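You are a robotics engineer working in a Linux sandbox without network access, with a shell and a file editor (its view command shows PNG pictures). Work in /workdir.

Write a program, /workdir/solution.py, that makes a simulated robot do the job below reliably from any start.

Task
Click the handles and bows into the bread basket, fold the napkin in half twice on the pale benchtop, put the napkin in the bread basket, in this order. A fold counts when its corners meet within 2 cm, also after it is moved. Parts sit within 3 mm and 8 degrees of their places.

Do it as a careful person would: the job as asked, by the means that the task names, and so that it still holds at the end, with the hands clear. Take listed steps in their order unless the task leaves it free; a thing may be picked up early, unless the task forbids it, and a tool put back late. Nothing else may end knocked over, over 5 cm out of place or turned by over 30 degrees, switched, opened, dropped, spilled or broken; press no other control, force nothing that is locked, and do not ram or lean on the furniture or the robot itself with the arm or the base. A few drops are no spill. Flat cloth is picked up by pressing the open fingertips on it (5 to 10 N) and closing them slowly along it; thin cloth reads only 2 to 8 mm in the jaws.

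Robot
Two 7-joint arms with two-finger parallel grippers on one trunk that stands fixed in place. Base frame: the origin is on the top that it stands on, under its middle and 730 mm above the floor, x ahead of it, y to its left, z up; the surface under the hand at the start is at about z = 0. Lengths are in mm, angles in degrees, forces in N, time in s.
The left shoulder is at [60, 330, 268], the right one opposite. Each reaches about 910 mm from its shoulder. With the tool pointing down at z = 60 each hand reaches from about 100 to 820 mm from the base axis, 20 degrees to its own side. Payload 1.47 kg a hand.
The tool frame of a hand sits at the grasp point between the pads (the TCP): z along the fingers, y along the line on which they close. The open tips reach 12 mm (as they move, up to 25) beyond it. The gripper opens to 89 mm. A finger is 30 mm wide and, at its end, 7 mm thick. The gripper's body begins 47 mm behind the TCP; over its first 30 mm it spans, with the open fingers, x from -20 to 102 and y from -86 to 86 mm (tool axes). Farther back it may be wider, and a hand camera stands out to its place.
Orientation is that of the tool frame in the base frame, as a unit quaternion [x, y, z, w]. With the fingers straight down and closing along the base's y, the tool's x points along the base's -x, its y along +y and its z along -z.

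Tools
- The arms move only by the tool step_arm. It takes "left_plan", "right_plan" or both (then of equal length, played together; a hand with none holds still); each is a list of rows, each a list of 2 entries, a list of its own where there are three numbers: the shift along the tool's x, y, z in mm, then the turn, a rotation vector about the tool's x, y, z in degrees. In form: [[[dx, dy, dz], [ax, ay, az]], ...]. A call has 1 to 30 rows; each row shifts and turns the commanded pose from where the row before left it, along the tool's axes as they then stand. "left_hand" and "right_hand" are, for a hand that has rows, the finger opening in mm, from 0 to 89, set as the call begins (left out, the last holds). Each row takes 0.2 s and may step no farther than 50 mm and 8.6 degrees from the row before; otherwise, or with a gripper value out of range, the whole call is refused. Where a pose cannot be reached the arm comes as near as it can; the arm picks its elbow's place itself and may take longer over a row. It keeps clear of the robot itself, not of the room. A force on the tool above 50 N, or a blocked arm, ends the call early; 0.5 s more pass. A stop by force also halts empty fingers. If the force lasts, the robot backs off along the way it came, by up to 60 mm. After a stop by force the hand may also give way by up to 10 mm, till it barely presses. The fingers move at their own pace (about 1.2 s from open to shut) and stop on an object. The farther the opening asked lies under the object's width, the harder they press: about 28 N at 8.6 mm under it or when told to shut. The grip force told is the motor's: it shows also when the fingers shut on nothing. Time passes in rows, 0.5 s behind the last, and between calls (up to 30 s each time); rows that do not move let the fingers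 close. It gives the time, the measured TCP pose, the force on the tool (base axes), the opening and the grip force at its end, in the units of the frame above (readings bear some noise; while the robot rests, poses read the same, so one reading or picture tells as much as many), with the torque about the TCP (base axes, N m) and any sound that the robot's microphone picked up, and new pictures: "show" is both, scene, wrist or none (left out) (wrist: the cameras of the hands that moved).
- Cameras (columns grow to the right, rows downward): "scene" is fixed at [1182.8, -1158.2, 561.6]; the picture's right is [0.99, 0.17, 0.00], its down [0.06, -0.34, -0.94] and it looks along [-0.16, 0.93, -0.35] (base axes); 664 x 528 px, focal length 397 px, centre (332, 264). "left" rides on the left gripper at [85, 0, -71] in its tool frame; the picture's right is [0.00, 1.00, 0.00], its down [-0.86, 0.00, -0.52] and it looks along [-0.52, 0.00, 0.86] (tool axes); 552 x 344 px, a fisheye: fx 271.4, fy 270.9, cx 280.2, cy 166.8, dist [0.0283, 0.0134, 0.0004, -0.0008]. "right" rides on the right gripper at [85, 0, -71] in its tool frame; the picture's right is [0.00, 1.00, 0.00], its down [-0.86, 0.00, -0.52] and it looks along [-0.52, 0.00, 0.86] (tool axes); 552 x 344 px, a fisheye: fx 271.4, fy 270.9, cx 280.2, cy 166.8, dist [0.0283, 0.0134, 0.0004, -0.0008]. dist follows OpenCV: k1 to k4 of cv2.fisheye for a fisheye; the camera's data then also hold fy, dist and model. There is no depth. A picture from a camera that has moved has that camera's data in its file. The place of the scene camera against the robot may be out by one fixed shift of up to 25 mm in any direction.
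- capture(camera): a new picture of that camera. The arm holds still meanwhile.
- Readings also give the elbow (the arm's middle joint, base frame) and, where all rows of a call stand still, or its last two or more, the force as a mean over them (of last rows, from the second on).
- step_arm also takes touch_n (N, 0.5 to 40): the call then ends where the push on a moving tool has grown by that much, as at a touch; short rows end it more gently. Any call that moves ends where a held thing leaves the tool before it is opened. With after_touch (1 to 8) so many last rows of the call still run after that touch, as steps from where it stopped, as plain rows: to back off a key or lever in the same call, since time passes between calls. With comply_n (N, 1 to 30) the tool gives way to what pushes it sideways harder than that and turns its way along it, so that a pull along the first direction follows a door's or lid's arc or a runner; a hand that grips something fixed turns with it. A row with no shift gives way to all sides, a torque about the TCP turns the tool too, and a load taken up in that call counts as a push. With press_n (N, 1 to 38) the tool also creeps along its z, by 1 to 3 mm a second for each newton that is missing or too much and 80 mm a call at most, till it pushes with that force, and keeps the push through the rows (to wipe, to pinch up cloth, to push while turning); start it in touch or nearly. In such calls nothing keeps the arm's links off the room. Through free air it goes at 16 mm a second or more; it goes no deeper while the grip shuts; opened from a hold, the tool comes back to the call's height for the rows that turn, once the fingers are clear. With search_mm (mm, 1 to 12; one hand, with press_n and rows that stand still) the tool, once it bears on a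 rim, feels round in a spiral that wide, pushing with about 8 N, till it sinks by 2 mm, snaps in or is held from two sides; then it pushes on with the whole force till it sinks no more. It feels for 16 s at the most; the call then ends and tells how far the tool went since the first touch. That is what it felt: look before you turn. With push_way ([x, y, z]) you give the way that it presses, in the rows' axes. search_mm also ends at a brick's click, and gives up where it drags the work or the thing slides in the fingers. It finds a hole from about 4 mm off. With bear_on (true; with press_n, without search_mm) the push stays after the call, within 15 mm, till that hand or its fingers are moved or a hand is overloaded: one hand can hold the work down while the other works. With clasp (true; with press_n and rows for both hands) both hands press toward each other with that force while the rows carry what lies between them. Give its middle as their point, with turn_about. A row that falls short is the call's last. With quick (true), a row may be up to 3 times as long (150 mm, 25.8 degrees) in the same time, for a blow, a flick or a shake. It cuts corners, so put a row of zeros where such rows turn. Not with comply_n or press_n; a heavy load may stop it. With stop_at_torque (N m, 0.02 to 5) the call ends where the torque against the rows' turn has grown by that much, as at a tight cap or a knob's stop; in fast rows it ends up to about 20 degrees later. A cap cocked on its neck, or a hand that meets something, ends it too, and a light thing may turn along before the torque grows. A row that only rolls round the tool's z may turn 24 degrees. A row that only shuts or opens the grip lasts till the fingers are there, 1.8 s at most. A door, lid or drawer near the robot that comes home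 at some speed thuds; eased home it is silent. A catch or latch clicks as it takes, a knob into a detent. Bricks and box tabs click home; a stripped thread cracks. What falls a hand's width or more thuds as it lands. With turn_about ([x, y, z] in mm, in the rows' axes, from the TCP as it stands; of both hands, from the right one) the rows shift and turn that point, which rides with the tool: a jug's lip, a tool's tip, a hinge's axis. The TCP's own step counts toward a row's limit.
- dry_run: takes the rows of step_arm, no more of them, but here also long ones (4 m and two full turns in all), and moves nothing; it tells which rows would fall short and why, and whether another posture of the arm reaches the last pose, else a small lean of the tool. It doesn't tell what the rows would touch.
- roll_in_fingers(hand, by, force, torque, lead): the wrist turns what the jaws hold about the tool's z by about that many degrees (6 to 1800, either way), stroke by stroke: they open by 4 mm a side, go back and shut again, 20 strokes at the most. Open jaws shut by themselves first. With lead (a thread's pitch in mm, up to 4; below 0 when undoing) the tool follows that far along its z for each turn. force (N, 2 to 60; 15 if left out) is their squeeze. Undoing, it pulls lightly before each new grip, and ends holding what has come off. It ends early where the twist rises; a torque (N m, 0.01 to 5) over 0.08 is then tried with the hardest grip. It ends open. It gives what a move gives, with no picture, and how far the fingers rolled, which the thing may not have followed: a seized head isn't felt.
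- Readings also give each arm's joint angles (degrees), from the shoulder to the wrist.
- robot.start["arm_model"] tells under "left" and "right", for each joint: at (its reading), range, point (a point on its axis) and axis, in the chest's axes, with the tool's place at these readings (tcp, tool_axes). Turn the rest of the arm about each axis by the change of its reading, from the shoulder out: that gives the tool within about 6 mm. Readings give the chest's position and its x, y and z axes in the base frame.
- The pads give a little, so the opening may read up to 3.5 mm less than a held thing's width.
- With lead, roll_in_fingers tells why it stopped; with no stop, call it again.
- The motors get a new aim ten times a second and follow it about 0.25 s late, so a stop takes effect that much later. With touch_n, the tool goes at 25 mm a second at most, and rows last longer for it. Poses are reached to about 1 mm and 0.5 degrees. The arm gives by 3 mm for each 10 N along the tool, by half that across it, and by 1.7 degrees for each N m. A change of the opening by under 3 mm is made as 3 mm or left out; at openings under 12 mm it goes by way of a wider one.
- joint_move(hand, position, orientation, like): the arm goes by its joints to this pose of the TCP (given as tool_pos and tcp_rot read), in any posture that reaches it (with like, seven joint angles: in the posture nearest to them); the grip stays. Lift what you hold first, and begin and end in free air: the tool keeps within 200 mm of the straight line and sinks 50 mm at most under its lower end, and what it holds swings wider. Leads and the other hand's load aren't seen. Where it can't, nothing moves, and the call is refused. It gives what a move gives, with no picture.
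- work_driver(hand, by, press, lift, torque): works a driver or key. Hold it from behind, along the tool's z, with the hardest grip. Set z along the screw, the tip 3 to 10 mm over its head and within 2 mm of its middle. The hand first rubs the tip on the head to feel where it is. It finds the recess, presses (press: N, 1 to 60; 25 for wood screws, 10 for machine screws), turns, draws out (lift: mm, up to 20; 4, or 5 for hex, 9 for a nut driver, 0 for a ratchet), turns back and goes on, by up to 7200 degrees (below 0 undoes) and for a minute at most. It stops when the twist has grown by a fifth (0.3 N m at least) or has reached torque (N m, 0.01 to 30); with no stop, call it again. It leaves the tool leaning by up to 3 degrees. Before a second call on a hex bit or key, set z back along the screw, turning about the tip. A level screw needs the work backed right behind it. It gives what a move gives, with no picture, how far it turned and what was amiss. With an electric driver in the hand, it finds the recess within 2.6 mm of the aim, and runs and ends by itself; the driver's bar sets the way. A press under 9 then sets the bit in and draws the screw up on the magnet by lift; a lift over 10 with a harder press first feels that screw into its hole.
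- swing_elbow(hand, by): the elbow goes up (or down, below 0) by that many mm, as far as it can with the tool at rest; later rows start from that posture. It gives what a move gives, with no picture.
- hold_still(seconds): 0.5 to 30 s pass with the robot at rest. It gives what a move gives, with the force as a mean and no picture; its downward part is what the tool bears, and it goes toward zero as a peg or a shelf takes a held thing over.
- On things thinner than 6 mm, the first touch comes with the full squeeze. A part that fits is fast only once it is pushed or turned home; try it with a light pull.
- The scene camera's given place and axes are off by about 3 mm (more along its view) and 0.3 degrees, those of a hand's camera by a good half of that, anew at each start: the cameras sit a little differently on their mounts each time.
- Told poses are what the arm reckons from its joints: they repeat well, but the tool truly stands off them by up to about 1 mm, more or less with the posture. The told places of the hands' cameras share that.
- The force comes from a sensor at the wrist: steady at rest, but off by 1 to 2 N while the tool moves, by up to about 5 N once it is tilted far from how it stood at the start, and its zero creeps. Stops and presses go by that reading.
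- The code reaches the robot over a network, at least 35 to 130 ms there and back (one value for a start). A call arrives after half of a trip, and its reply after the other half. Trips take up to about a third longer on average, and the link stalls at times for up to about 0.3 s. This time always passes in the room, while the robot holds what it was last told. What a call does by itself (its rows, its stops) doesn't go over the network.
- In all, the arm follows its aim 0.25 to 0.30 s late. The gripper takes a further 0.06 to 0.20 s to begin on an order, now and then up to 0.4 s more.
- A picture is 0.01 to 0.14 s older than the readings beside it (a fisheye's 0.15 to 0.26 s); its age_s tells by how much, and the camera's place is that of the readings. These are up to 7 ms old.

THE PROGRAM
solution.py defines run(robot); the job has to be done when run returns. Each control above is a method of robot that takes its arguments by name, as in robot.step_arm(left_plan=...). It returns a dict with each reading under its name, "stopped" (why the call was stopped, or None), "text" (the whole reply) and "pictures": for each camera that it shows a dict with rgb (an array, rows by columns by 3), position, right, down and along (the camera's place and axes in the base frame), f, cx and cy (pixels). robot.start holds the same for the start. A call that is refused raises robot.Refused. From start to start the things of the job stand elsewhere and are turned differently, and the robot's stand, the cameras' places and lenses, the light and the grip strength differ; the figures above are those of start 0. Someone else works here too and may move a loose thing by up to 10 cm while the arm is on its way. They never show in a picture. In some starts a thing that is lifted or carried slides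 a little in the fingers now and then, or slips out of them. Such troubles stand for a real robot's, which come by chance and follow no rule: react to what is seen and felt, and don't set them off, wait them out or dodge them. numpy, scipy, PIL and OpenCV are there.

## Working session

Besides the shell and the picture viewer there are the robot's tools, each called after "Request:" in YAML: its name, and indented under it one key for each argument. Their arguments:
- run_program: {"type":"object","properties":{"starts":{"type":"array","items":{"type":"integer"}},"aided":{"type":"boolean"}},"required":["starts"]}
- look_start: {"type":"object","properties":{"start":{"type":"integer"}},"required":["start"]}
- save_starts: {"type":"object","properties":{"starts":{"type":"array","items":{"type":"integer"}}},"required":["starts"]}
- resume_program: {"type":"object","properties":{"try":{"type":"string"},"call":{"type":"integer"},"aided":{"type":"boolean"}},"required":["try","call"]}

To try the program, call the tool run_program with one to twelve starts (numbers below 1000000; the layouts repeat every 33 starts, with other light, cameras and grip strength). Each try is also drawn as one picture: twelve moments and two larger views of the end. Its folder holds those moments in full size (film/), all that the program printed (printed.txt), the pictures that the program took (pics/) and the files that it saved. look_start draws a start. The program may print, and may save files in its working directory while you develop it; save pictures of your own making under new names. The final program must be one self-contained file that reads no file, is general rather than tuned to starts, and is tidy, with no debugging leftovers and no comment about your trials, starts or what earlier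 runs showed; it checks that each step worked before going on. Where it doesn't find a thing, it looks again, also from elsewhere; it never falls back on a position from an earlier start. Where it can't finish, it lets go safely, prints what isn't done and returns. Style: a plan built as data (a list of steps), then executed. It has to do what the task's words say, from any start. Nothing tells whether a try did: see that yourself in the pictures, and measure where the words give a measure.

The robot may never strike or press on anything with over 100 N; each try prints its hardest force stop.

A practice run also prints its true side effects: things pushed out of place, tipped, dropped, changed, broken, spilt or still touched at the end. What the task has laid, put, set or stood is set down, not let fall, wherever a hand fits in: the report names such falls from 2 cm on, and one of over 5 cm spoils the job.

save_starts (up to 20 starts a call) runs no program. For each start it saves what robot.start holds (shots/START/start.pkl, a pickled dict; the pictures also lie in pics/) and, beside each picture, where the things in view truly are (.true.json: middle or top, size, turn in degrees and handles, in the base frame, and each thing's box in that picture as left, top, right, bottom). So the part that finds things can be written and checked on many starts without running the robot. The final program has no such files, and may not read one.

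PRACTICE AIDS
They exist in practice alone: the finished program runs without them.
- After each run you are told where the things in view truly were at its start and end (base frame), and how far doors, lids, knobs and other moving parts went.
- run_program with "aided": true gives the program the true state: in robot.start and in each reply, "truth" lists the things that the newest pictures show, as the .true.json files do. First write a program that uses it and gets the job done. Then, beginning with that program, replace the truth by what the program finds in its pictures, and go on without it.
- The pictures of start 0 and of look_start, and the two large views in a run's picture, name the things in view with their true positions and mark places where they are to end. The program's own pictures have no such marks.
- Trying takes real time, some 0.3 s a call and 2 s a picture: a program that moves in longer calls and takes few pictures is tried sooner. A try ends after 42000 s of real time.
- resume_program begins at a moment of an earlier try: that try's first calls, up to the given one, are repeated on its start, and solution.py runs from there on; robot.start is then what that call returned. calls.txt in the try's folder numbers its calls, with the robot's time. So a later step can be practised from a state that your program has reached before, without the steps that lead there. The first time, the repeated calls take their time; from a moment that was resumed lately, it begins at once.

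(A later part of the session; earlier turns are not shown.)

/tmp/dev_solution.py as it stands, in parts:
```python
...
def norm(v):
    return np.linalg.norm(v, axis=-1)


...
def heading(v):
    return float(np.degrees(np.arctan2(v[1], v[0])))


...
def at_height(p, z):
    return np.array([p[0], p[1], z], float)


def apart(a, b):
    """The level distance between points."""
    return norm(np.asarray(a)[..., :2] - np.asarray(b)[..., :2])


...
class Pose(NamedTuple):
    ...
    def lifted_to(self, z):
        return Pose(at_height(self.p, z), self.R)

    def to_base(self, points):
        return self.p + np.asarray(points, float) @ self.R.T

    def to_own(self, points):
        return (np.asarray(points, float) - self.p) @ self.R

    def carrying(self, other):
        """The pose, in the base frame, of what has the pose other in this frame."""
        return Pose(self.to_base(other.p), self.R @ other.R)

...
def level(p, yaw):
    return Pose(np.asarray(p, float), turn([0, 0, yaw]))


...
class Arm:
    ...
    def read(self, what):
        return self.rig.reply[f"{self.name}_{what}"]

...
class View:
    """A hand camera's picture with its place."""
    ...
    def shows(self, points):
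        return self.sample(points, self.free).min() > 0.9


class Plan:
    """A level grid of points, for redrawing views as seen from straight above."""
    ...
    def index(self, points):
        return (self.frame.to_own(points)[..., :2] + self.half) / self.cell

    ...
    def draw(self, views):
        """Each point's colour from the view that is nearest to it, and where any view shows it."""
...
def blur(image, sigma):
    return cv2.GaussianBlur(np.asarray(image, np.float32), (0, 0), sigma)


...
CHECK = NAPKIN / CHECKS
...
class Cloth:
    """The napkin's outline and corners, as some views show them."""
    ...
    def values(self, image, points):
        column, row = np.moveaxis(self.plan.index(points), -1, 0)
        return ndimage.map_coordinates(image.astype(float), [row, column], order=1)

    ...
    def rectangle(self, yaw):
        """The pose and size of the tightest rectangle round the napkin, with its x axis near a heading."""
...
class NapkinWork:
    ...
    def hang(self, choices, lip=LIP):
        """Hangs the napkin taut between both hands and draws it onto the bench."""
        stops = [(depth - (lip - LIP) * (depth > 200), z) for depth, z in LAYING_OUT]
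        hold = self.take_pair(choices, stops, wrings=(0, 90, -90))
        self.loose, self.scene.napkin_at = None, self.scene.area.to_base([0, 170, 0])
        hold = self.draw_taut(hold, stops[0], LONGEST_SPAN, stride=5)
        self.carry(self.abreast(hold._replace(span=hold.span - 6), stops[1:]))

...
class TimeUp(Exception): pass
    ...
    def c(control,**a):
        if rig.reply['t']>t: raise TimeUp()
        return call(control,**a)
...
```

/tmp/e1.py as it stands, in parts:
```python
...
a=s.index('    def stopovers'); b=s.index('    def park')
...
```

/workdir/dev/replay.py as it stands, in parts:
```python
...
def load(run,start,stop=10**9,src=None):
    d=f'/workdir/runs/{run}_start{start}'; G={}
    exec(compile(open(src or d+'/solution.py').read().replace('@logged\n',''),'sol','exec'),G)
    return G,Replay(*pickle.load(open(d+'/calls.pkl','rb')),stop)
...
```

View /workdir/runs/131_start113/z.png

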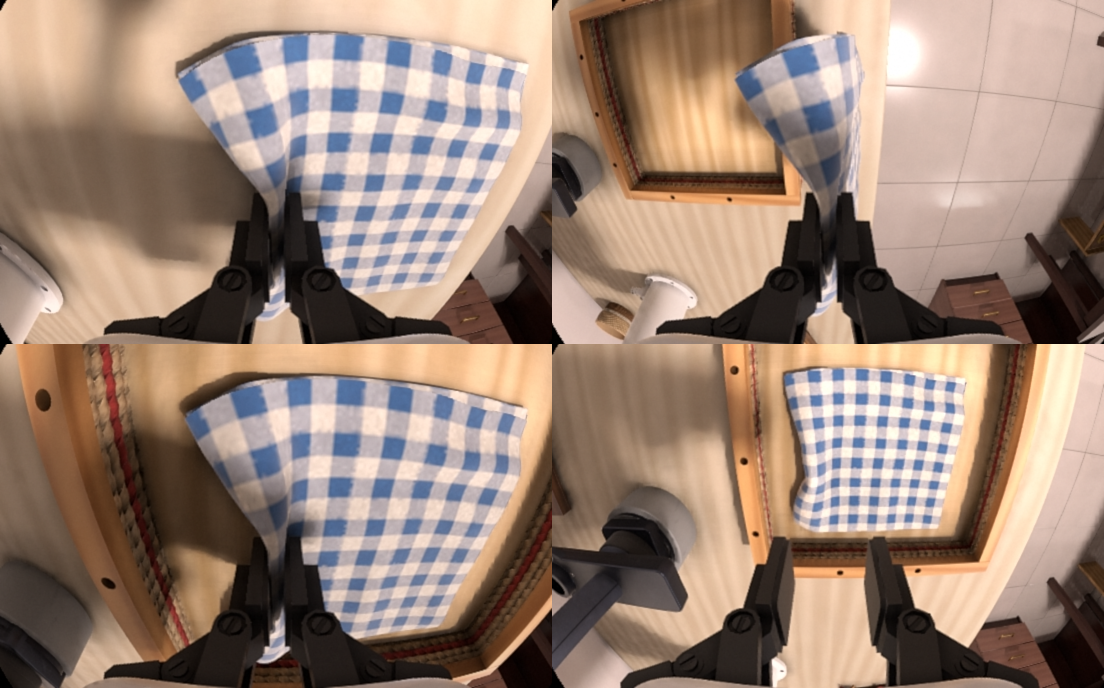

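```bash
cd /workdir && cat dev/off.py; cat src/d_view.py src/e_napsee.py; cat /tmp/ck.py | cut -c1-250; du -sh runs/12[0-9]_start*/log.pkl | sort -h | tail -2
```

```text
import pickle,glob,sys,os
exec(''.join(open(f'/workdir/src/{f}').read() for f in sorted(os.listdir('/workdir/src')) if f[0]<'y' and f.endswith('.py')))
sys.path.insert(0,'/workdir'); from mont import mont
np.set_printoptions(precision=1,suppress=True,linewidth=170)
def pairs_of(run):
    L=[l for l in pickle.load(open(run+'/log.pkl','rb')) if l['tag']=='v']
    return list(zip(L[::3],L[1::3],L[2::3]))
def truec(l):
    t=[x for x in l['truth'] if x['name']=='napkin']
    return np.array(t[0]['own_corners']) if t else None
def ortho(ls,size=(440,440),cell=1.35,at=(0,190)):
    B=Pose(*ls[0]['bench']); P=Plan(B.carrying(level([*at,2],180)),size,cell)
    im=P.draw([View(l['pic'],l.get('o',89)) for l in ls])[0].astype(np.uint8)[::-1,::-1][::-1,:,::-1][:,:].copy()
    im=P.draw([View(l['pic'],l.get('o',89)) for l in ls])[0].astype(np.uint8)[...,::-1].copy()
    c=truec(ls[-1])
    if c is not None:
        for i,k in enumerate(P.index(c).astype(int)): cv2.circle(im,tuple(k),5,[(0,0,255),(0,200,0),(255,0,255),(0,255,255)][i],1)
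    return im[:,::-1].copy()
# ---------------------------------------------------------------- pictures

CAMERA = Pose(np.array([85, 0, -71]), np.array([[0, -0.857, -0.515], [1, 0, 0], [0, -0.515, 0.857]]))      # in the tool frame


class View:
    """A hand camera's picture with its place."""

    def __init__(self, picture, opening, mount=level([0, 0, 0], 0)):
        self.rgb = picture["rgb"].astype(np.float32)
        self.eye = Pose(np.array(picture["position"], float),
                        np.transpose([picture["right"], picture["down"], picture["along"]])).carrying(mount)
        self.focal = np.array([picture["f"], picture.get("fy", picture["f"])])
        self.centre = np.array([picture["cx"], picture["cy"]])
        self.dist = picture["dist"]
        self.tones = np.dstack([log_ratio(self.rgb, 1, 2), np.log(self.rgb.mean(-1) + 6)])      # warmth and brightness
        self.free = np.ones(self.rgb.shape[:2], np.float32)      # where the hand itself isn't in the way
        half, tip, tool = opening / 2, tip_depth(opening), self.eye.carrying(CAMERA.inverse())
        finger = [(x, y, z) for x in (-16, 16) for y, z in ((half, tip), (half + 8, tip), (half, -40), (half + 20, -25))]
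        knuckle = [(x, y, z) for x in (-22, 22) for y, z in ((half, -28), (half + 20, -30), (0, -50), (52 + opening / 3, -58), (0, -70))]
        for part, side in itertools.product((finger, knuckle), (1, -1)):
            self.hide(tool.to_base(np.multiply(part, [1, side, 1])))

    def hide(self, points):
        """Leaves out the part of the picture that some points span."""
        hull = cv2.convexHull(self.pixels(points).astype(np.int32))
        cv2.polylines(cv2.fillPoly(self.free, [hull], 0), [hull], True, 0, 10)

    def spread(self, angle):
        return 1 + sum(k * angle ** (2 * i + 2) for i, k in enumerate(self.dist))

    def pixels(self, points):
        own = self.eye.to_own(points)
        off = norm(own[..., :2]) + 1e-9
        angle = np.arctan2(off, own[..., 2])
        return self.centre + self.focal * own[..., :2] * (angle * self.spread(angle) / off)[..., None]

    def rays(self, pixels):
        flat = (np.asarray(pixels, float) - self.centre) / self.focal
        off = angle = norm(flat) + 1e-9
        for _ in range(6):
            angle = off / self.spread(angle)
        own = np.concatenate([flat * (np.sin(angle) / off)[..., None], np.cos(angle)[..., None]], -1)
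        return own @ self.eye.R.T

    def on_level(self, pixels, z):
        rays = self.rays(pixels)
        return self.eye.p + rays * ((z - self.eye.p[2]) / np.minimum(rays[..., 2:], -1e-3))

    def sample(self, points, image=None):
        """The picture's values at a grid of points; zero outside it."""
        at = self.pixels(points).astype(np.float32)
        return cv2.remap(self.rgb if image is None else image, at[..., 0], at[..., 1], cv2.INTER_LINEAR)

    def shows(self, points):
        return self.sample(points, self.free).min() > 0.9


class Plan:
    """A level grid of points, for redrawing views as seen from straight above."""

    def __init__(self, frame, size, cell):
        self.frame, self.cell = frame, cell
        self.half = np.array(size) / 2
        x, y = np.meshgrid(*(np.arange(-h, h + cell / 2, cell) for h in self.half))
        self.points = frame.to_base(np.dstack([x, y, 0 * x]))

    def place(self, column_row):
        flat = np.asarray(column_row, float) * self.cell - self.half
        return self.frame.to_base(np.concatenate([flat, 0 * flat[..., :1]], -1))

    def index(self, points):
        return (self.frame.to_own(points)[..., :2] + self.half) / self.cell

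    def disc(self, radius):
        size = 2 * round(radius / self.cell) + 1
        return cv2.getStructuringElement(cv2.MORPH_ELLIPSE, (size, size))

    def grow(self, mask, radius):
        change = cv2.dilate if radius > 0 else cv2.erode
        return change(mask.astype(np.uint8), self.disc(abs(radius))) > 0

    def draw(self, views):
        """Each point's colour from the view that is nearest to it, and where any view shows it."""
        rgb, best = np.zeros(self.points.shape, np.float32), np.full(self.points.shape[:2], np.inf)
        for view in views:
            far = np.where(view.sample(self.points, view.free) > 0.99, norm(self.points - view.eye.p), np.inf)
            rgb[far < best] = view.sample(self.points)[far < best]
            best = np.minimum(best, far)
        return rgb, np.isfinite(best)


def log_ratio(rgb, over, under):
    return np.log((rgb[..., over] + 6) / (rgb[..., under] + 6))


def blur(image, sigma):
    return cv2.GaussianBlur(np.asarray(image, np.float32), (0, 0), sigma)


def largest(mask):
    labels, count = ndimage.label(mask)
    return labels == 1 + np.argmax(np.bincount(labels.ravel(), minlength=2)[1:]) if count else mask


# ---------------------------------------------------------------- seeing the napkin

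NAPKIN = 306              # its side
CHECKS = 32               # of its gingham, along a side
CHECK = NAPKIN / CHECKS


class Corner(NamedTuple):
    p: np.ndarray
    inward: float         # heading of the line that halves it
    parity: int           # neighbouring corners differ in it
    score: float


class Cloth:
    """The napkin's outline and corners, as some views show them."""

    def __init__(self, views, frame, size=(620, 620), cell=1.5):
        self.plan = plan = Plan(frame.lifted_to(2), size, cell)
        rgb, self.seen = plan.draw(views)
        blue = blur(log_ratio(rgb, 2, 0), 0.7)
        dots = np.where(plan.grow(self.seen, -4), blur(blue, 2.5 / cell) - blur(blue, 7 / cell), 0)
        lit = rgb.sum(-1) > 0.22 * np.median(rgb.sum(-1)[self.seen])
        dots = lit & (dots > 0.07) & (blue > np.median(blue[self.seen]) + 0.05) & (log_ratio(rgb, 2, 1) > -0.05)
        dots &= ~plan.grow(log_ratio(rgb, 0, 1) > np.median(log_ratio(rgb, 0, 1)[self.seen]) + 0.3, 7)
        core = largest(plan.grow(plan.grow(plan.grow(dots, 14), -26), 12))
        if core.sum() * cell ** 2 < 6000:
            raise Setback("the napkin is not in view")
        ring = plan.grow(core, 45) & ~plan.grow(core, 20) & self.seen & lit
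        bench, dark = np.median(blue[ring]), np.percentile(blue[core], 88)
        self.tone = np.where(self.seen & lit & plan.grow(core, 25), (blue - bench) / (dark - bench), 0).clip(0, 1.1)
        pale = np.percentile(self.tone[plan.grow(core, -5)], 12)
        self.tone[plan.grow(plan.grow(rgb[..., 0] > 248, -7), 7) & ~core] = 0      # in glare the bench is as white as the cloth
        mask = largest(plan.grow(plan.grow((self.tone > max(0.55 * pale, 0.07)) | core, -3), 3))
        self.mask = ndimage.binary_fill_holes(plan.grow(plan.grow(mask, 8), -8))
        contour = max(cv2.findContours(self.mask.astype(np.uint8), cv2.RETR_EXTERNAL, cv2.CHAIN_APPROX_NONE)[0], key=len)
        self.outline = plan.place(contour[:, 0])
        self.area = self.mask.sum() * cell ** 2
        self.cover = self.area / NAPKIN ** 2
        self.middle = plan.points[self.mask].mean(0)
        unseen = plan.grow(~np.pad(self.seen[1:-1, 1:-1], 1), 8)
        self.cut = self.outline[self.values(unseen, self.outline) > 0]      # where the views end before the napkin does

    def values(self, image, points):
        column, row = np.moveaxis(self.plan.index(points), -1, 0)
        return ndimage.map_coordinates(image.astype(float), [row, column], order=1)

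    def count_checks(self, start, end):
        """Points along the weave, and a count that goes up by one with each check and is whole on the lines between them."""
        along = np.arange(apart(start, end))
        band = level(start, heading(end - start)).to_base(np.dstack(np.broadcast_arrays(along[:, None], np.arange(-9, 10), 0)))
        tone = self.values(self.tone, band).mean(1)[5:-5]
        wave = (tone - ndimage.gaussian_filter1d(tone, CHECK)) * np.exp(-1j * np.pi * along[5:-5] / CHECK)
        phase = np.unwrap(np.angle(ndimage.gaussian_filter1d(wave, CHECK, mode="constant")))
        return band[:, 9], along / CHECK + np.pad(phase[7:-7], 12, mode="edge") / np.pi + 0.5

    def centre_line_end(self, corner, neighbour):
        """The point of the centre line, by the count of the checks, near the side that leaves a hem at this corner."""
        along = unit(neighbour.p - corner.p)
        depth = np.cross(UP, along) * np.sign(np.cross(along, way(corner.inward))[2])
        rim = self.outline[apart(self.outline, corner.p + NAPKIN / 2 * depth).argmin()]
        start = corner.p + 22 * along
        points, count = self.count_checks(start, start + 190 * unit(at_height(rim - corner.p, 0)))
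        return points[np.abs(count - round(count[0]) - CHECKS / 2).argmin()]

    def halfway(self, point, yaw):
        """The point on the line between checks that halves the napkin along a heading through a point."""
        line = point + np.outer(range(-200, 200), way(yaw))
        points, count = self.count_checks(*line[self.values(self.mask, line) > 0.5][[0, -1]])
        return points[np.abs(count - round(count[[0, -1]].mean())).argmin()]

    def tips(self):
        """The points of the outline that jut out."""
        reach = apart(self.outline, self.middle)
        return self.outline[reach == ndimage.maximum_filter1d(reach, 60, mode="wrap")]

    def rectangle(self, yaw):
        """The pose and size of the tightest rectangle round the napkin, with its x axis near a heading."""
        def extent(angle):
            own = level([0, 0, 0], angle).to_own(self.outline)[:, :2]
            return np.percentile(own, 4, 0), np.percentile(own, 96, 0)

        angle = min(yaw + np.arange(-45, 45, 0.5), key=lambda angle: np.subtract(*extent(angle)).prod())
        low, high = extent(angle)
        return level(turn([0, 0, angle]) @ at_height((low + high) / 2, 0), angle), high - low

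    def pinch_near(self, point):
        """A pinch near a point of the rim, with its ridge along the weave; where there is room, well clear of all hems."""
        for depth in (40, 22):
            inner = self.plan.points[self.plan.grow(self.mask, -depth)]
            if len(inner):
                p = inner[apart(inner, point).argmin()]
                if apart(p, point) < 1.7 * depth:
                    break
        down, across = np.gradient(blur(self.tone, 1))
        near = apart(self.plan.points, p) < 22
        weave = np.degrees(np.angle(((across + 1j * down)[near] ** 4).sum())) / 4 + heading(self.plan.frame.R[:, 0])
        rim = heading(self.outline[apart(self.outline, p).argmin()] - p) + 90
        return Pinch(at_height(p, 0), rim + wrap(weave - rim, 90))

    def corners(self):
        """The places where the outline and the checks look like a corner of the napkin, best first."""
        plan, reach = self.plan, round(30 / self.plan.cell)
        image = (np.sqrt(self.tone) * 0.5 + self.mask * 0.25 + self.tone * 0.25).astype(np.float32)
        x, y = np.meshgrid(*[np.arange(-reach, reach + 1) * plan.cell] * 2)
        best, kind = np.zeros(image.shape, np.float32), np.zeros(image.shape + (2,), int)
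        padded = np.pad(image, reach)
        for angle, phases in itertools.product(range(0, 360, 8), itertools.product((0, 1), (0, 1))):
            sides = [x * way(angle + a)[0] + y * way(angle + a)[1] for a in (-45, 45)]
            a, b = ((side // CHECK + phase + 1) % 2 for side, phase in zip(sides, phases))
            model = blur((0.5 + 0.1 * (a + b) + 0.3 * a * b) * (sides[0] > 0) * (sides[1] > 0), 1.6 / plan.cell)
            weight = np.exp(-(np.hypot(sides[0] - 6, sides[1] - 6) / 21) ** 4).astype(np.float32)
            weight /= weight.sum()
            model = model - (model * weight).sum()
            if phases == (0, 0):
                mean = cv2.matchTemplate(padded, weight, cv2.TM_CCORR)
                spread = np.sqrt(np.maximum(cv2.matchTemplate(padded ** 2, weight, cv2.TM_CCORR) - mean ** 2, 0.01))
            match = cv2.matchTemplate(padded, model * weight, cv2.TM_CCORR) / spread / np.sqrt((model ** 2 * weight).sum())
            kind[match > best] = angle, sum(phases) % 2
            best = np.maximum(best, match)
        best[~plan.grow(plan.grow(self.seen, -10) & self.mask, 8)] = 0
        peaks = np.argwhere((best == ndimage.maximum_filter(best, 2 * reach + 1)) & (best > 0.7))
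        found = [Corner(plan.points[r, c], heading(plan.frame.R[:, 0]) + kind[r, c, 0], kind[r, c, 1], best[r, c]) for r, c in peaks]
        return sorted(found, key=lambda corner: -corner.score)


def meeting(eyes, points):
    """The point nearest to the lines from some eyes through some points, and how far it misses them."""
    across = [np.eye(3) - np.outer(ray, ray) for ray in unit(np.array(points) - eyes)]
    p = np.linalg.solve(sum(across), sum(A @ eye for A, eye in zip(across, eyes)))
    return p, max(norm(A @ (p - eye)) for A, eye in zip(across, eyes))


def cloth_height(views, p):
    """How high the cloth lies at a place: there its checks agree best between the views."""
    patch = Plan(level(at_height(p, 0), 0), (28, 28), 1).points

    def likeness(z):
        images = [log_ratio(view.sample(patch + z * UP), 2, 0).ravel() for view in views if view.shows(patch + z * UP)]
        matches = [unit(a - a.mean()) @ unit(b - b.mean()) for a, b in itertools.combinations(images, 2)]
        return np.mean(matches or [-1])

    return max(range(-4, 40), key=likeness)


def agreeing(views, frame, size=(620, 620)):
    """The corners that two or more views show at the same place; the cleanest and flattest first."""
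    sightings, found = [], []
    for view in views:
        with contextlib.suppress(Setback):
            sightings += [(corner, view.eye.p) for corner in Cloth([view], frame, size).corners()]
    for first, _ in sorted(sightings, key=lambda sighting: -sighting[0].score):
        same = [(corner, eye) for corner, eye in sightings if corner.parity == first.parity
                and corner.score > first.score - 0.05 and abs(wrap(corner.inward - first.inward)) < 20 and apart(corner.p, first.p) < 18]
        if len(same) > 1 and all(apart(first.p, corner.p) > 25 for corner in found):
            corners, eyes = zip(*same)
            p, miss = meeting(np.array(eyes), [corner.p for corner in corners])
            inward = first.inward + np.mean([wrap(corner.inward - first.inward) for corner in corners])
            score = np.mean([corner.score for corner in corners]) - 0.004 * max(0, p[2] - 5)
            if miss < 4 and score > 0.9:
                bulk = cloth_height(views, p + 40 * way(inward))
                found.append(Corner(at_height(p, 0), inward, first.parity, score - 0.003 * max(0, bulk - 9)))
    return sorted(found, key=lambda corner: -corner.score)


exec(open('/workdir/dev/off.py').read())
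C=[]
for d in sorted(glob.glob('/workdir/runs/127_start*')):
    try: O=pickle.load(open(d+'/out.pkl','rb'))
    except Exception as e: print(d,e); continue
    for c in O.get('checks',[]): c['start']=d[-3:]; C.append(c)
pickle.dump(C,open('/workdir/checks127.pkl','wb'))
def tile(c,which,size=200,cell=0.62):
    ls=[l for l in c[which] if 'pic' in l]; T=[truec(l) for l in c['wide']+c['close'] if truec(l) is not None][-1]
    B=Pose(*ls[0]['bench']); cen=[t for l in c['wide'] for t in l['truth'] if t['name']=='napkin'][-1]['centre']
    P=Plan(level([*cen[:2],4 if c['name']=='FOLD2' else 9],c['yaw']),(size,size),cell)
    im=P.draw([View(l['pic'],l.get('o',89)) for l in ls])[0]; im=(im*200/np.percentile(im,95)).clip(0,255).astype(np.uint8)[...,::-1].copy()
    for i,k in enumerate(P.index(T).astype(int)): cv2.circle(im,tuple(k),4,[(0,0,255),(0,200,0),(255,0,255),(0,255,255)][i],1)
    im=im[::-1].copy(); cv2.putText(im,'%s %s %d'%(c['start'],c['name'],c['gap']),(4,14),0,.5,(0,0,255),1); return im
if __name__=='__main__':
    a=[];b=[]
    for i,c in enumerate(C):
        if c['name']=='BASKET': a.append(tile(C[i-1],'close')); b.append(tile(c,'close'))
    z=np.zeros_like(a[0]); a.append(z); b.append(z)
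    cv2.imwrite('/tmp/ck.png',np.vstack([np.hstack(a[:4]),np.hstack(b[:4]),np.hstack(a[4:]),np.hstack(b[4:])]))
198M	runs/127_start105/log.pkl
246M	runs/127_start160/log.pkl
```

```bash
cd /workdir && cat > /tmp/sqd.py <<'E'
exec(open('/workdir/dev/off.py').read())
D=[]
for f in sorted(glob.glob('/workdir/runs/*/log.pkl')):
    name=f.split('/')[-2]
    if int(name.split('_')[0])<60: continue
    try: L=pickle.load(open(f,'rb'))
    except Exception as e: continue
    G=None
    for l in L:
        if not isinstance(l,dict) or not l.get('truth') or 'pic' not in l or l.get('bench') is None: continue
        t=[x for x in l['truth'] if x['name']=='napkin']
        if not t or 'own_corners' not in t[0]: continue
        t=t[0]; c=np.array(t['own_corners']); g=norm(c[:,None]-c).max(); cen=np.array(t['centre'])
        if g>48 or c[:,2].max()>28 or t['top_z']>42 or l.get('o',89)>1.2 or not 88<apart(c.mean(0),cen)<125: continue
        v=View(l['pic'],0)
        if not v.shows(Plan(level(at_height(c.mean(0),2),0),(50,50),10).points): continue
        if G is None or np.abs(G['c']-c).max()>2.5: G=dict(name=name,t=l['t'],c=c,cen=cen,gap=g,bench=l['bench'],pics=[]); D.append(G)
        G['pics'].append(l['pic'])
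    del L
pickle.dump(D,open('/workdir/squares.pkl','wb'))
print(len(D),sorted(round(d['gap']) for d in D))
E
time python3 /tmp/sqd.py | cut -c1-900; df -h /workdir | tail -1
```

```text
32 [6, 8, 8, 8, 9, 9, 10, 11, 14, 14, 14, 15, 15, 16, 17, 17, 20, 20, 21, 22, 22, 23, 23, 24, 25, 27, 29, 31, 35, 37, 38, 41]
/dev/vda        252G   12G   70G  15% /
real	0m4.949s
user	0m1.931s
sys	0m2.708s
```

```bash
cd /workdir && cat > /tmp/sqv.py <<'E'
exec(open('/workdir/dev/off.py').read())
D=sorted(pickle.load(open('/workdir/squares.pkl','rb')),key=lambda d:d['gap'])
def prep(d):
    B=Pose(*d['bench']); V=[View(p,0) for p in d['pics']]; basket=B.to_own(d['cen'])[0]>200
    wide=[v for v in V if norm(v.eye.p-d['cen'])>280][:2] or V
    C=Cloth(wide,level(at_height(d['cen'],0),heading(B.R[:,0]))); F,size=C.rectangle(heading(B.R[:,0]))
    s=np.sign(F.to_own(d['c'].mean(0))[0]); return B,V,wide,C,F,size,s,basket
if __name__=='__main__':
  T=[]
  for i,d in enumerate(D):
    B,V,wide,C,F,size,s,basket=prep(d)
    k=F.to_base([s*size[0]/2,-size[1]/2,0]); own=(F.to_own(d['c'])-F.to_own(k))*[-s,1,1]
    print(i,d['name'].replace('_start','/'),'B' if basket else 'F',round(d['gap']),size.round().astype(int),'n%.0f'%apart(k,C.outline).min(),str(own[np.argsort(-own[:,2])].round().astype(int).tolist()).replace(' ',''),len(V))
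    P=Plan(F.carrying(level([s*(size[0]/2-32),-size[1]/2+32,8 if basket else 3],0)),(84,84),0.44)
    im=P.draw(V)[0]; im=(im*215/np.percentile(im,95)).clip(0,255).astype(np.uint8)[...,::-1].copy()
    for j,k in enumerate(P.index(d['c']).astype(int)): cv2.circle(im,tuple(k),3,(0,0,255),1)
    im=im[::-1,::int(s)].copy(); cv2.putText(im,'%d:%d'%(i,d['gap']),(2,14),0,.5,(0,0,255),2); T.append(im)
  cv2.imwrite('/tmp/sq.png',np.vstack([np.hstack(T[i:i+8]) for i in range(0,32,8)]))
E
python3 /tmp/sqv.py
```

```text
0 131/113 B 6 [164 155] n3 [[7,-3,8],[6,1,7],[1,-2,7],[4,-4,6]] 2
1 127/169 F 8 [158 160] n4 [[9,-1,5],[7,0,4],[6,-1,3],[6,5,1]] 8
2 132/113 B 8 [163 157] n5 [[7,0,8],[7,3,7],[0,1,7],[7,-3,6]] 2
3 127/116 F 8 [161 161] n7 [[5,2,3],[6,3,2],[5,10,1],[6,3,1]] 4
4 129/113 F 9 [162 160] n4 [[5,1,3],[0,-1,2],[8,4,1],[3,5,1]] 2
5 127/116 F 9 [162 162] n5 [[5,7,6],[9,7,2],[7,4,1],[6,13,1]] 4
6 127/101 F 10 [160 161] n4 [[4,6,4],[0,5,1],[-2,9,1],[6,2,1]] 6
7 127/109 F 11 [158 159] n5 [[3,1,6],[4,-1,2],[3,9,1],[7,0,1]] 4
8 115/17 B 14 [167 163] n1 [[0,-1,11],[5,1,9],[13,3,8],[8,10,8]] 2
9 127/119 B 14 [167 160] n4 [[13,3,13],[11,14,11],[1,4,7],[4,3,6]] 8
10 127/119 F 14 [161 162] n4 [[5,13,13],[6,2,4],[8,4,2],[5,9,1]] 6
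11 127/109 F 15 [157 158] n5 [[4,-1,4],[5,-2,3],[3,0,2],[0,12,1]] 5
12 129/119 F 15 [161 162] n6 [[8,10,11],[7,8,10],[1,11,2],[14,18,1]] 2
13 127/119 F 16 [165 161] n3 [[14,3,4],[15,2,4],[4,3,2],[1,10,1]] 6
14 127/101 B 17 [159 159] n4 [[3,13,8],[11,-1,7],[6,-2,6],[2,2,6]] 9
15 127/116 B 17 [164 157] n7 [[5,21,11],[11,8,8],[4,8,6],[10,5,6]] 7
16 115/17 F 20 [164 164] n1 [[1,-2,7],[4,2,6],[19,6,3],[17,7,2]] 2
17 127/109 B 20 [161 163] n3 [[19,1,12],[18,-2,10],[11,17,9],[0,4,8]] 9
18 127/108 F 21 [162 163] n6 [[5,9,14],[-2,24,5],[10,10,2],[6,5,1]] 7
19 127/169 F 22 [169 161] n2 [[27,7,2],[8,7,2],[6,1,1],[20,7,1]] 7
20 127/116 B 22 [161 159] n9 [[2,10,8],[7,8,6],[20,-3,6],[5,12,6]] 9
21 127/169 B 23 [167 163] n4 [[12,20,14],[23,5,9],[1,5,8],[2,11,8]] 8
22 127/119 B 23 [161 158] n6 [[7,19,21],[1,6,10],[1,7,7],[6,1,6]] 8
23 127/108 F 24 [160 162] n9 [[5,8,1],[4,8,1],[24,21,1],[15,7,1]] 7
24 127/113 F 25 [155 157] n4 [[3,3,3],[1,0,2],[10,2,1],[10,23,1]] 7
25 127/113 F 27 [160 165] n3 [[14,25,5],[2,0,4],[8,3,2],[1,16,1]] 7
26 130/113 B 29 [159 162] n6 [[22,-2,15],[3,20,8],[2,5,7],[0,3,6]] 2
27 108/17 F 31 [175 160] n15 [[15,1,8],[13,10,5],[-4,25,4],[24,20,2]] 2
28 133/113 B 35 [166 165] n4 [[13,15,7],[10,13,7],[4,-3,6],[1,32,6]] 2
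29 127/105 F 37 [165 171] n14 [[0,18,2],[11,34,2],[4,35,1],[22,3,1]] 7
30 108/17 F 38 [162 174] n22 [[12,20,4],[30,-4,4],[21,22,3],[2,22,3]] 1
31 129/116 F 41 [172 165] n10 [[1,22,1],[38,6,1],[10,2,1],[8,5,1]] 2
```

View /tmp/sq.png

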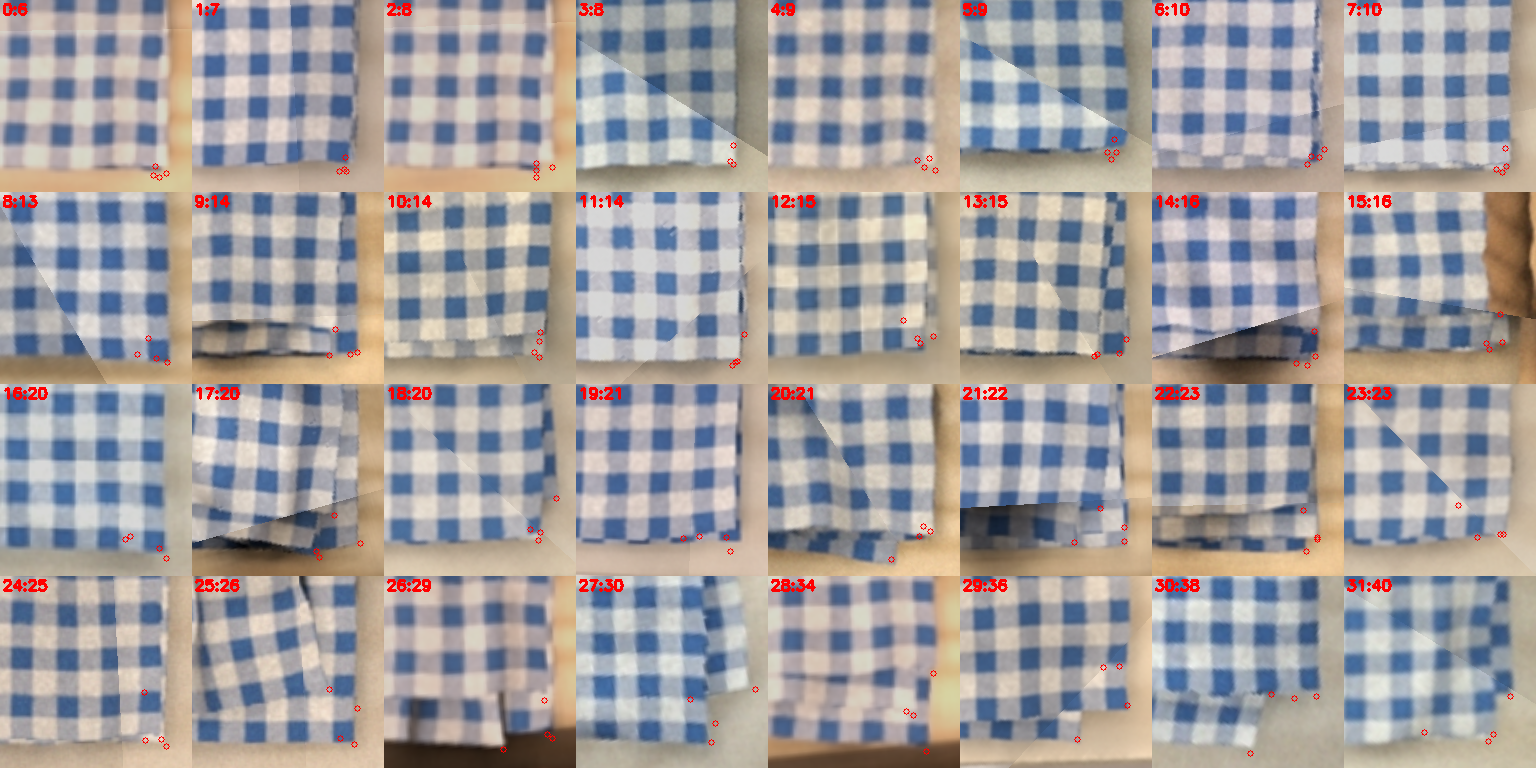

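```bash
cd /workdir && cat > /tmp/f2.py <<'E'
import re,glob,sys,numpy as np
rows=[]
for f in sorted(sum([glob.glob(f'/workdir/runs/{r}_start*/log.txt') for r in sys.argv[1:]],[])):
    L=open(f).read().split('\n'); nap=None; P=[]; strip=None; hang=None
    for l in L:
        m=re.search(r'(\[\[.*?\]\])',l)
        if 'NAP t' in l: nap=np.array(eval(m[1])); rect=l.split('rect')[-1].strip()
        if 'done: fold the napkin in half' in l: P=[]; s0=nap
        if 'pinch 44' in l: a=eval(l.split('pinch 44')[1]); P.append((a[0][3],a[1][3])); strip=nap; r=rect; fr=a[0][0]
        if 'taut' in l: taut=l.split()[1]+l.split(None,2)[2].replace(' ','')
        if 'hanging' in l and m: hang=np.array(eval(m[1]))
        if 'landed' in l and P and m:
            c=np.array(eval(m[1])); g=np.linalg.norm(c[:,None]-c,axis=-1).max()
            side=np.sign(strip[:,0]-strip[:,0].mean())*(1 if fr=='l' else -1)
            o=np.lexsort((strip[:,2]*side,side))
            d=lambda s:' '.join('%d,%d'%tuple((s[o[a]]-s[o[b]])[:2]) for a,b in((0,1),(3,2)))
            rows.append((g,f"{g:.0f} {f.split('/')[-2][-3:]}{fr} strip {d(strip)} {r} {str(P).replace(' ','')} {taut} hz{hang[o,2].tolist()} u{c[o,0].tolist()} v{c[o,1].tolist()} z{c[o,2].tolist()}".replace(', ',','))); P=[]
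for g,r in sorted(rows): print(r)
E
python3 /tmp/f2.py 127 129
```

```text
9 113l strip 4,2 6,0 [321,158] [(2.7,3.1),(3.1,3.5)] 125>135[3.1,3.9] hz[-37,-41,-38,-38] u[93,98,90,95] v[22,22,25,27] z[3,2,1,1]
9 169l strip -4,4 -7,0 [318,158] [(3.6,2.5)] 122>125[3.6,2.5] hz[-37,-38,-40,-34] u[58,61,61,62] v[18,20,19,25] z[5,4,3,1]
9 116l strip -5,0 -2,10 [320,160] [(6.4,3.6),(4.0,2.4)] 130>139[3.2,2.4] hz[-38,-37,-39,-33] u[65,64,64,66] v[19,21,21,28] z[3,2,1,1]
10 116l strip -6,-1 -8,0 [320,165] [(3.6,3.6)] 134>137[3.6,3.6] hz[-35,-39,-43,-35] u[76,71,73,73] v[23,24,21,30] z[7,2,1,1]
10 101l strip 0,2 -1,-1 [319,160] [(4.4,3.7)] 137>136[4.4,3.7] hz[-36,-42,-41,-33] u[83,83,87,90] v[27,24,27,31] z[3,1,1,1]
11 109l strip 2,0 0,2 [319,156] [(4.1,3.6)] 133>143[4.1,3.6] hz[-37,-42,-34,-42] u[95,93,94,90] v[26,24,35,26] z[6,2,1,1]
14 119l strip 6,3 -3,-1 [319,160] [(3.3,4.0)] 124>132[2.9,4.0] hz[-19,-39,-35,-39] u[80,78,77,75] v[34,22,29,24] z[10,4,1,1]
15 109l strip -1,-1 -7,0 [320,157] [(3.1,3.6)] 134>139[3.1,3.6] hz[-38,-41,-41,-31] u[109,108,109,112] v[29,28,29,42] z[4,3,2,1]
16 119l strip -6,4 -16,9 [319,158] [(3.3,2.4)] 127>134[3.3,2.4] hz[-41,-36,-41,-31] u[75,74,81,68] v[24,27,28,35] z[10,11,1,1]
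17 119l strip -2,1 -4,2 [318,158] [(2.0,3.3),(3.3,3.3)] 122>135[3.3,3.5] hz[-38,-37,-39,-34] u[57,59,69,72] v[20,22,22,28] z[4,4,2,1]
19 108l strip -4,0 -5,1 [319,160] [(3.2,3.2)] 137>143[3.2,3.2] hz[-33,-33,-39,-23] u[78,75,78,86] v[21,24,19,36] z[13,2,1,5]
21 169l strip 6,2 7,-2 [317,158] [(6.5,2.5),(3.2,2.5)] 123>137[2.9,2.5] hz[-27,-38,-34,-37] u[70,72,51,58] v[27,21,25,26] z[3,1,2,1]
24 108l strip -3,0 0,-5 [314,159] [(3.5,3.2)] 136>145[3.2,3.2] hz[-32,-36,-33,-16] u[84,82,73,64] v[21,21,20,34] z[1,1,1,1]
25 113l strip 2,0 6,-1 [320,158] [(3.5,3.5)] 125>121[3.5,2.7] hz[-38,-42,-40,-25] u[58,59,51,53] v[18,15,17,39] z[3,2,1,1]
29 113l strip 5,-1 1,-2 [318,158] [(1.2,2.3),(3.1,3.1)] 125>122[3.1,2.7] hz[1,-38,-35,-24] u[64,74,69,76] v[45,18,21,35] z[5,4,2,1]
37 105l strip 7,-13 4,-3 [319,157] [(2.4,3.2),(2.0,3.2),(2.4,2.4),(3.2,2.8)] 134>136[3.2,2.8] hz[-37,-51,-24,-20] u[101,79,92,99] v[19,6,37,37] z[2,1,2,1]
38 121l strip 12,0 8,-1 [321,156] [(3.6,2.4)] 126>139[3.6,2.4] hz[-31,-54,-26,-27] u[72,62,84,88] v[22,3,32,31] z[3,1,2,1]
41 116l strip 4,-3 11,29 [321,164] [(2.8,2.8),(2.8,4.8),(2.4,4.4),(3.2,4.4)] 134>137[2.8,2.8] hz[-40,-33,-25,-37] u[73,77,82,45] v[22,24,42,25] z[1,1,1,1]
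115 108l strip 8,0 8,-3 [318,159] [(4.0,2.5)] 136>144[2.0,2.5] hz[-36,1,3,-33] u[76,-38,7,76] v[23,14,43,26] z[2,3,1,1]
318 151l strip 5,-1 4,-3 [320,159] [(9.7,2.7)] 276>290[1.9,1.9] hz[2,-36,-36,-37] u[-156,-153,161,157] v[40,23,21,19] z[1,1,4,1]
```

```bash
cd /workdir && cat > /tmp/f3.py <<'E'
import pickle,glob,sys,os,numpy as np
for d in sorted(glob.glob('/workdir/runs/12[79]_start*')):
    if 'pinch 44' not in open(d+'/log.txt').read(): continue
    st,C=pickle.load(open(d+'/calls.pkl','rb')); C=[c for c in C if c[0]=='step_arm' and isinstance(c[2],dict)]
    for i,(n,a,r) in enumerate(C):
        if a.get('press_n')==20 and a.get('left_hand')==0 and 'right_plan' in a:
            o=[]
            for n,a,r in C[i:i+12]:
                if a.get('left_hand',0)>20: break
                p=np.subtract(r['left_tool_pos'],r['right_tool_pos']); u=p/np.linalg.norm(p)
                o.append('z%.0f %.1f/%.1f s%.0f F%.0f'%(r['left_tool_pos'][2],r['left_opening'],r['right_opening'],np.linalg.norm(p),(np.subtract(r['right_ft_force'],r['left_ft_force'])@u)/2))
            if len(o)>3: print(d[-3:],round(r['t']),'|'.join(o[:5]+o[-1:]))
E
python3 /tmp/f3.py
```

```text
101 1569 z27 4.4/4.1 s132 F-0|z27 4.4/3.7 s133 F3|z200 4.4/3.7 s134 F3|z200 4.4/3.7 s136 F2|z131 4.4/3.7 s137 F3|z60 4.4/3.7 s137 F4
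105 1912 z26 3.2/2.8 s131 F-0|z26 3.2/2.8 s133 F1|z199 3.2/2.8 s133 F0|z200 3.2/2.8 s136 F2|z131 3.2/2.8 s137 F3|z37 3.2/2.8 s137 F3
108 930 z27 6.8/2.5 s131 F-1|z27 4.0/2.5 s135 F-1|z197 2.0/2.5 s137 F-0|z202 2.0/2.5 s144 F2|z132 2.0/2.5 s145 F3|z36 2.0/2.5 s145 F3
108 1404 z26 3.5/3.2 s132 F-1|z27 3.2/3.2 s136 F-0|z198 3.2/3.2 s135 F0|z200 3.2/3.2 s143 F2|z132 3.2/3.2 s144 F2|z36 3.5/3.2 s144 F3
108 1858 z26 3.5/3.5 s131 F-2|z26 3.5/3.2 s136 F-0|z196 3.2/3.5 s136 F-0|z200 3.2/3.2 s145 F1|z132 3.2/3.2 s145 F2|z37 3.2/3.5 s144 F1
109 1894 z27 3.1/3.6 s129 F0|z27 3.1/3.6 s134 F0|z199 3.1/3.6 s133 F1|z199 3.1/3.6 s139 F3|z131 3.1/3.6 s140 F3|z61 3.1/3.6 s140 F6
109 2327 z27 4.1/4.1 s128 F1|z27 4.1/3.6 s132 F1|z198 4.1/3.6 s133 F0|z199 4.1/3.6 s143 F2|z133 4.1/3.6 s143 F3|z61 4.1/3.6 s144 F4
113 1058 z27 3.9/3.9 s133 F-3|z27 3.5/3.5 s134 F1|z197 3.5/3.1 s123 F7|z200 3.5/2.7 s122 F6|z132 3.5/2.7 s121 F5|z37 3.5/2.7 s122 F6
113 1430 z26 3.5/3.1 s133 F2|z27 3.1/3.1 s133 F2|z197 3.1/2.7 s123 F5|z199 3.1/2.7 s122 F4|z132 3.1/2.7 s122 F4|z37 3.1/2.7 s122 F4
116 1094 z26 4.4/2.8 s137 F1|z29 4.0/2.4 s136 F-0|z199 3.2/2.4 s131 F0|z200 3.2/2.4 s139 F3|z131 3.2/2.4 s139 F3|z36 3.2/2.4 s139 F3
116 1690 z27 7.2/4.0 s143 F1|z30 3.6/3.6 s140 F0|z199 3.6/3.6 s134 F1|z201 3.6/3.6 s138 F3|z130 3.6/3.6 s137 F3|z38 3.6/3.6 s137 F3
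119 1198 z27 7.7/4.0 s136 F1|z27 3.3/4.0 s137 F0|z197 3.3/4.0 s124 F2|z200 2.9/4.0 s132 F4|z132 2.9/4.4 s132 F4|z38 2.9/4.4 s132 F5
119 1736 z26 6.8/4.0 s136 F0|z27 3.3/3.3 s136 F0|z197 2.9/3.3 s123 F-0|z201 3.3/3.5 s135 F3|z132 3.3/3.5 s135 F3|z38 3.3/3.5 s135 F4
169 1166 z26 3.2/5.8 s135 F0|z26 3.2/2.5 s136 F0|z196 2.9/2.5 s123 F1|z200 2.9/2.5 s137 F4|z133 2.9/2.5 s137 F4|z38 2.9/2.5 s136 F3
169 1781 z26 3.6/2.9 s134 F-0|z27 3.6/2.5 s136 F-0|z198 3.6/2.9 s119 F5|z199 3.6/2.5 s125 F3|z131 3.6/2.5 s125 F4|z36 3.6/2.5 s124 F4
113 476 z26 3.1/3.5 s135 F1|z27 3.1/3.5 s136 F0|z194 3.1/3.5 s125 F0|z200 3.1/3.9 s135 F3|z132 3.1/4.3 s135 F3|z37 3.1/4.3 s135 F3
116 533 z27 8.4/6.4 s141 F1|z30 3.2/4.4 s140 F0|z200 2.8/2.8 s133 F2|z200 2.8/2.8 s137 F3|z132 2.8/2.8 s137 F4|z37 3.2/2.8 s136 F4
119 447 z27 7.3/2.4 s136 F0|z27 3.3/2.4 s137 F-0|z197 3.3/2.4 s128 F0|z200 3.3/2.4 s134 F3|z130 3.3/2.4 s134 F2|z37 3.3/2.4 s133 F1
121 371 z27 4.4/2.4 s133 F1|z30 3.6/2.4 s131 F1|z200 3.6/2.4 s126 F-0|z200 3.6/2.4 s139 F3|z132 3.6/2.4 s140 F3|z37 3.6/2.4 s139 F2
```

```bash
cd /workdir && cat > /tmp/sqw.py <<'E'
__name__='x'; exec(open('/tmp/sqv.py').read())
T=[]
for i in map(int,sys.argv[1:]):
    d=D[i]; B,V,wide,C,F,size,s,basket=prep(d)
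    P=Plan(F.lifted_to(8 if basket else 3),(190,190),0.66)
    im=P.draw(wide[:1])[0]; im=(im*215/np.percentile(im,95)).clip(0,255).astype(np.uint8)[...,::-1].copy()
    for j,k in enumerate(P.index(d['c']).astype(int)): cv2.circle(im,tuple(k),3,(0,0,255),1)
    im=im[::-1,::int(s)].copy(); cv2.putText(im,'%d:%d'%(i,d['gap']),(2,14),0,.5,(0,0,255),2); T.append(im)
cv2.imwrite('/tmp/sq.png',np.vstack([np.hstack(T[i:i+5]) for i in range(0,len(T),5)]))
E
python3 /tmp/sqw.py 16 18 19 23 24 1 3 6 7 11
```

```text
(no output)
```

View /tmp/sq.png

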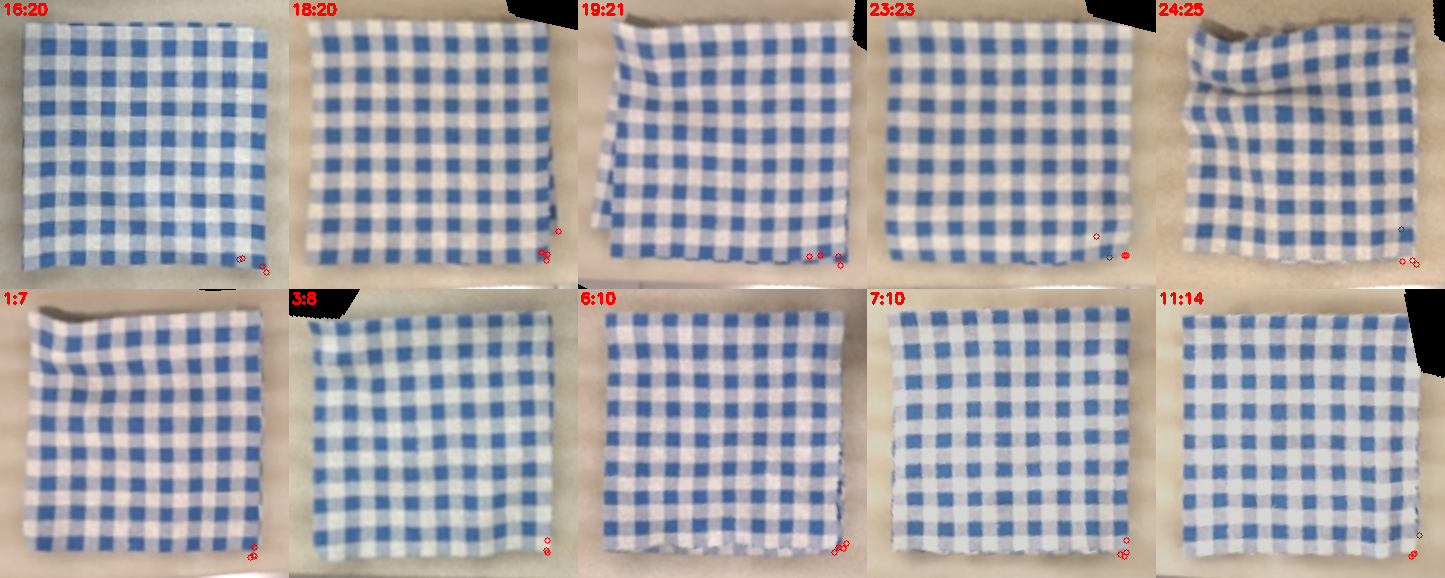

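```bash
cd /workdir && cat > /tmp/sqr.py <<'E'
__name__='x'; exec(open('/tmp/sqv.py').read())
def misfit(cloth,frame,size,sig=12,inner=18,win=5):
    plan=Plan(frame,size,1); tone=cloth.values(cloth.tone,plan.points); own=frame.to_own(plan.points)[...,:2]
    depth=(size/2-np.abs(own)).min(-1); w=depth>inner; tone=(tone-tone[w].mean())/tone[w].std()
    model=0
    for x in np.moveaxis(own,-1,0):
        wave=np.exp(1j*np.pi*x/CHECK)
        model=model+np.cos(np.angle(wave*ndimage.gaussian_filter(w*tone/wave,sig,mode='constant')))
    return blur((tone-model)**2,win),own,tone
T=[]
for i,d in enumerate(D):
    B,V,wide,C,F,size,s,basket=prep(d); o=[]
    for v in wide:
        c=Cloth([v],C.plan.frame); F,size=c.rectangle(heading(B.R[:,0]))
        m,own,tone=misfit(c,F,size,win=4); a=size[0]/2-s*own[...,0]; b=size[1]/2+own[...,1]
        o.append([m[(a>k)&(b>k)&(a<r)&(b<r)].max() for k,r in((8,50),(12,50),(15,50),(12,130))])
    print(i,'B' if basket else 'F',round(d['gap']),*np.round(np.mean(o,0),2),end=' | ' if i%3<2 else '\n')
    im=np.dstack([128+50*tone]*2+[128+50*tone+m*120]).clip(0,255).astype(np.uint8)[::-1,::int(s)]; im=cv2.resize(im,(180,180)); cv2.putText(im,'%d:%d'%(i,d['gap']),(2,14),0,.5,(0,255,0),2); T.append(cv2.copyMakeBorder(im,3,3,3,3,0))
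cv2.imwrite('/tmp/sq.png',np.vstack([np.hstack(T[i:i+8]) for i in range(0,32,8)]))
E
python3 /tmp/sqr.py
```

```text
0 B 6 0.59 0.43 0.4 0.63 | 1 F 8 0.48 0.36 0.3 0.4 | 2 B 8 0.69 0.41 0.38 0.53
3 F 8 1.45 0.38 0.26 0.38 | 4 F 9 0.53 0.3 0.24 0.35 | 5 F 9 0.49 0.32 0.27 0.35
6 F 10 1.23 0.4 0.26 0.49 | 7 F 11 0.75 0.35 0.35 0.39 | 8 B 14 0.78 0.54 0.34 0.56
9 B 14 2.97 2.23 1.18 3.46 | 10 F 14 2.36 0.68 0.37 0.68 | 11 F 15 0.9 0.74 0.39 0.74
12 F 15 0.89 0.28 0.27 0.55 | 13 F 16 2.25 1.44 0.74 1.44 | 14 B 17 1.49 0.98 0.63 5.71
15 B 17 2.33 1.45 0.83 6.01 | 16 F 20 0.7 0.56 0.35 0.56 | 17 B 20 2.48 1.68 1.21 5.98
18 F 21 0.89 0.58 0.42 0.58 | 19 F 22 0.92 0.29 0.25 0.3 | 20 B 22 4.55 1.75 0.71 12.19
21 B 23 2.65 2.03 1.22 6.83 | 22 B 23 3.06 2.81 1.89 6.82 | 23 F 24 2.67 1.3 0.82 1.3
24 F 25 0.96 0.34 0.28 0.87 | 25 F 27 1.92 1.92 1.77 3.22 | 26 B 29 3.65 3.06 2.88 3.07
27 F 31 5.68 5.63 4.67 5.63 | 28 B 35 3.34 2.44 1.9 3.82 | 29 F 37 5.06 2.84 1.21 2.84
30 F 38 5.96 4.32 2.55 4.32 | 31 F 41 3.6 1.51 0.85 1.51 | 
```

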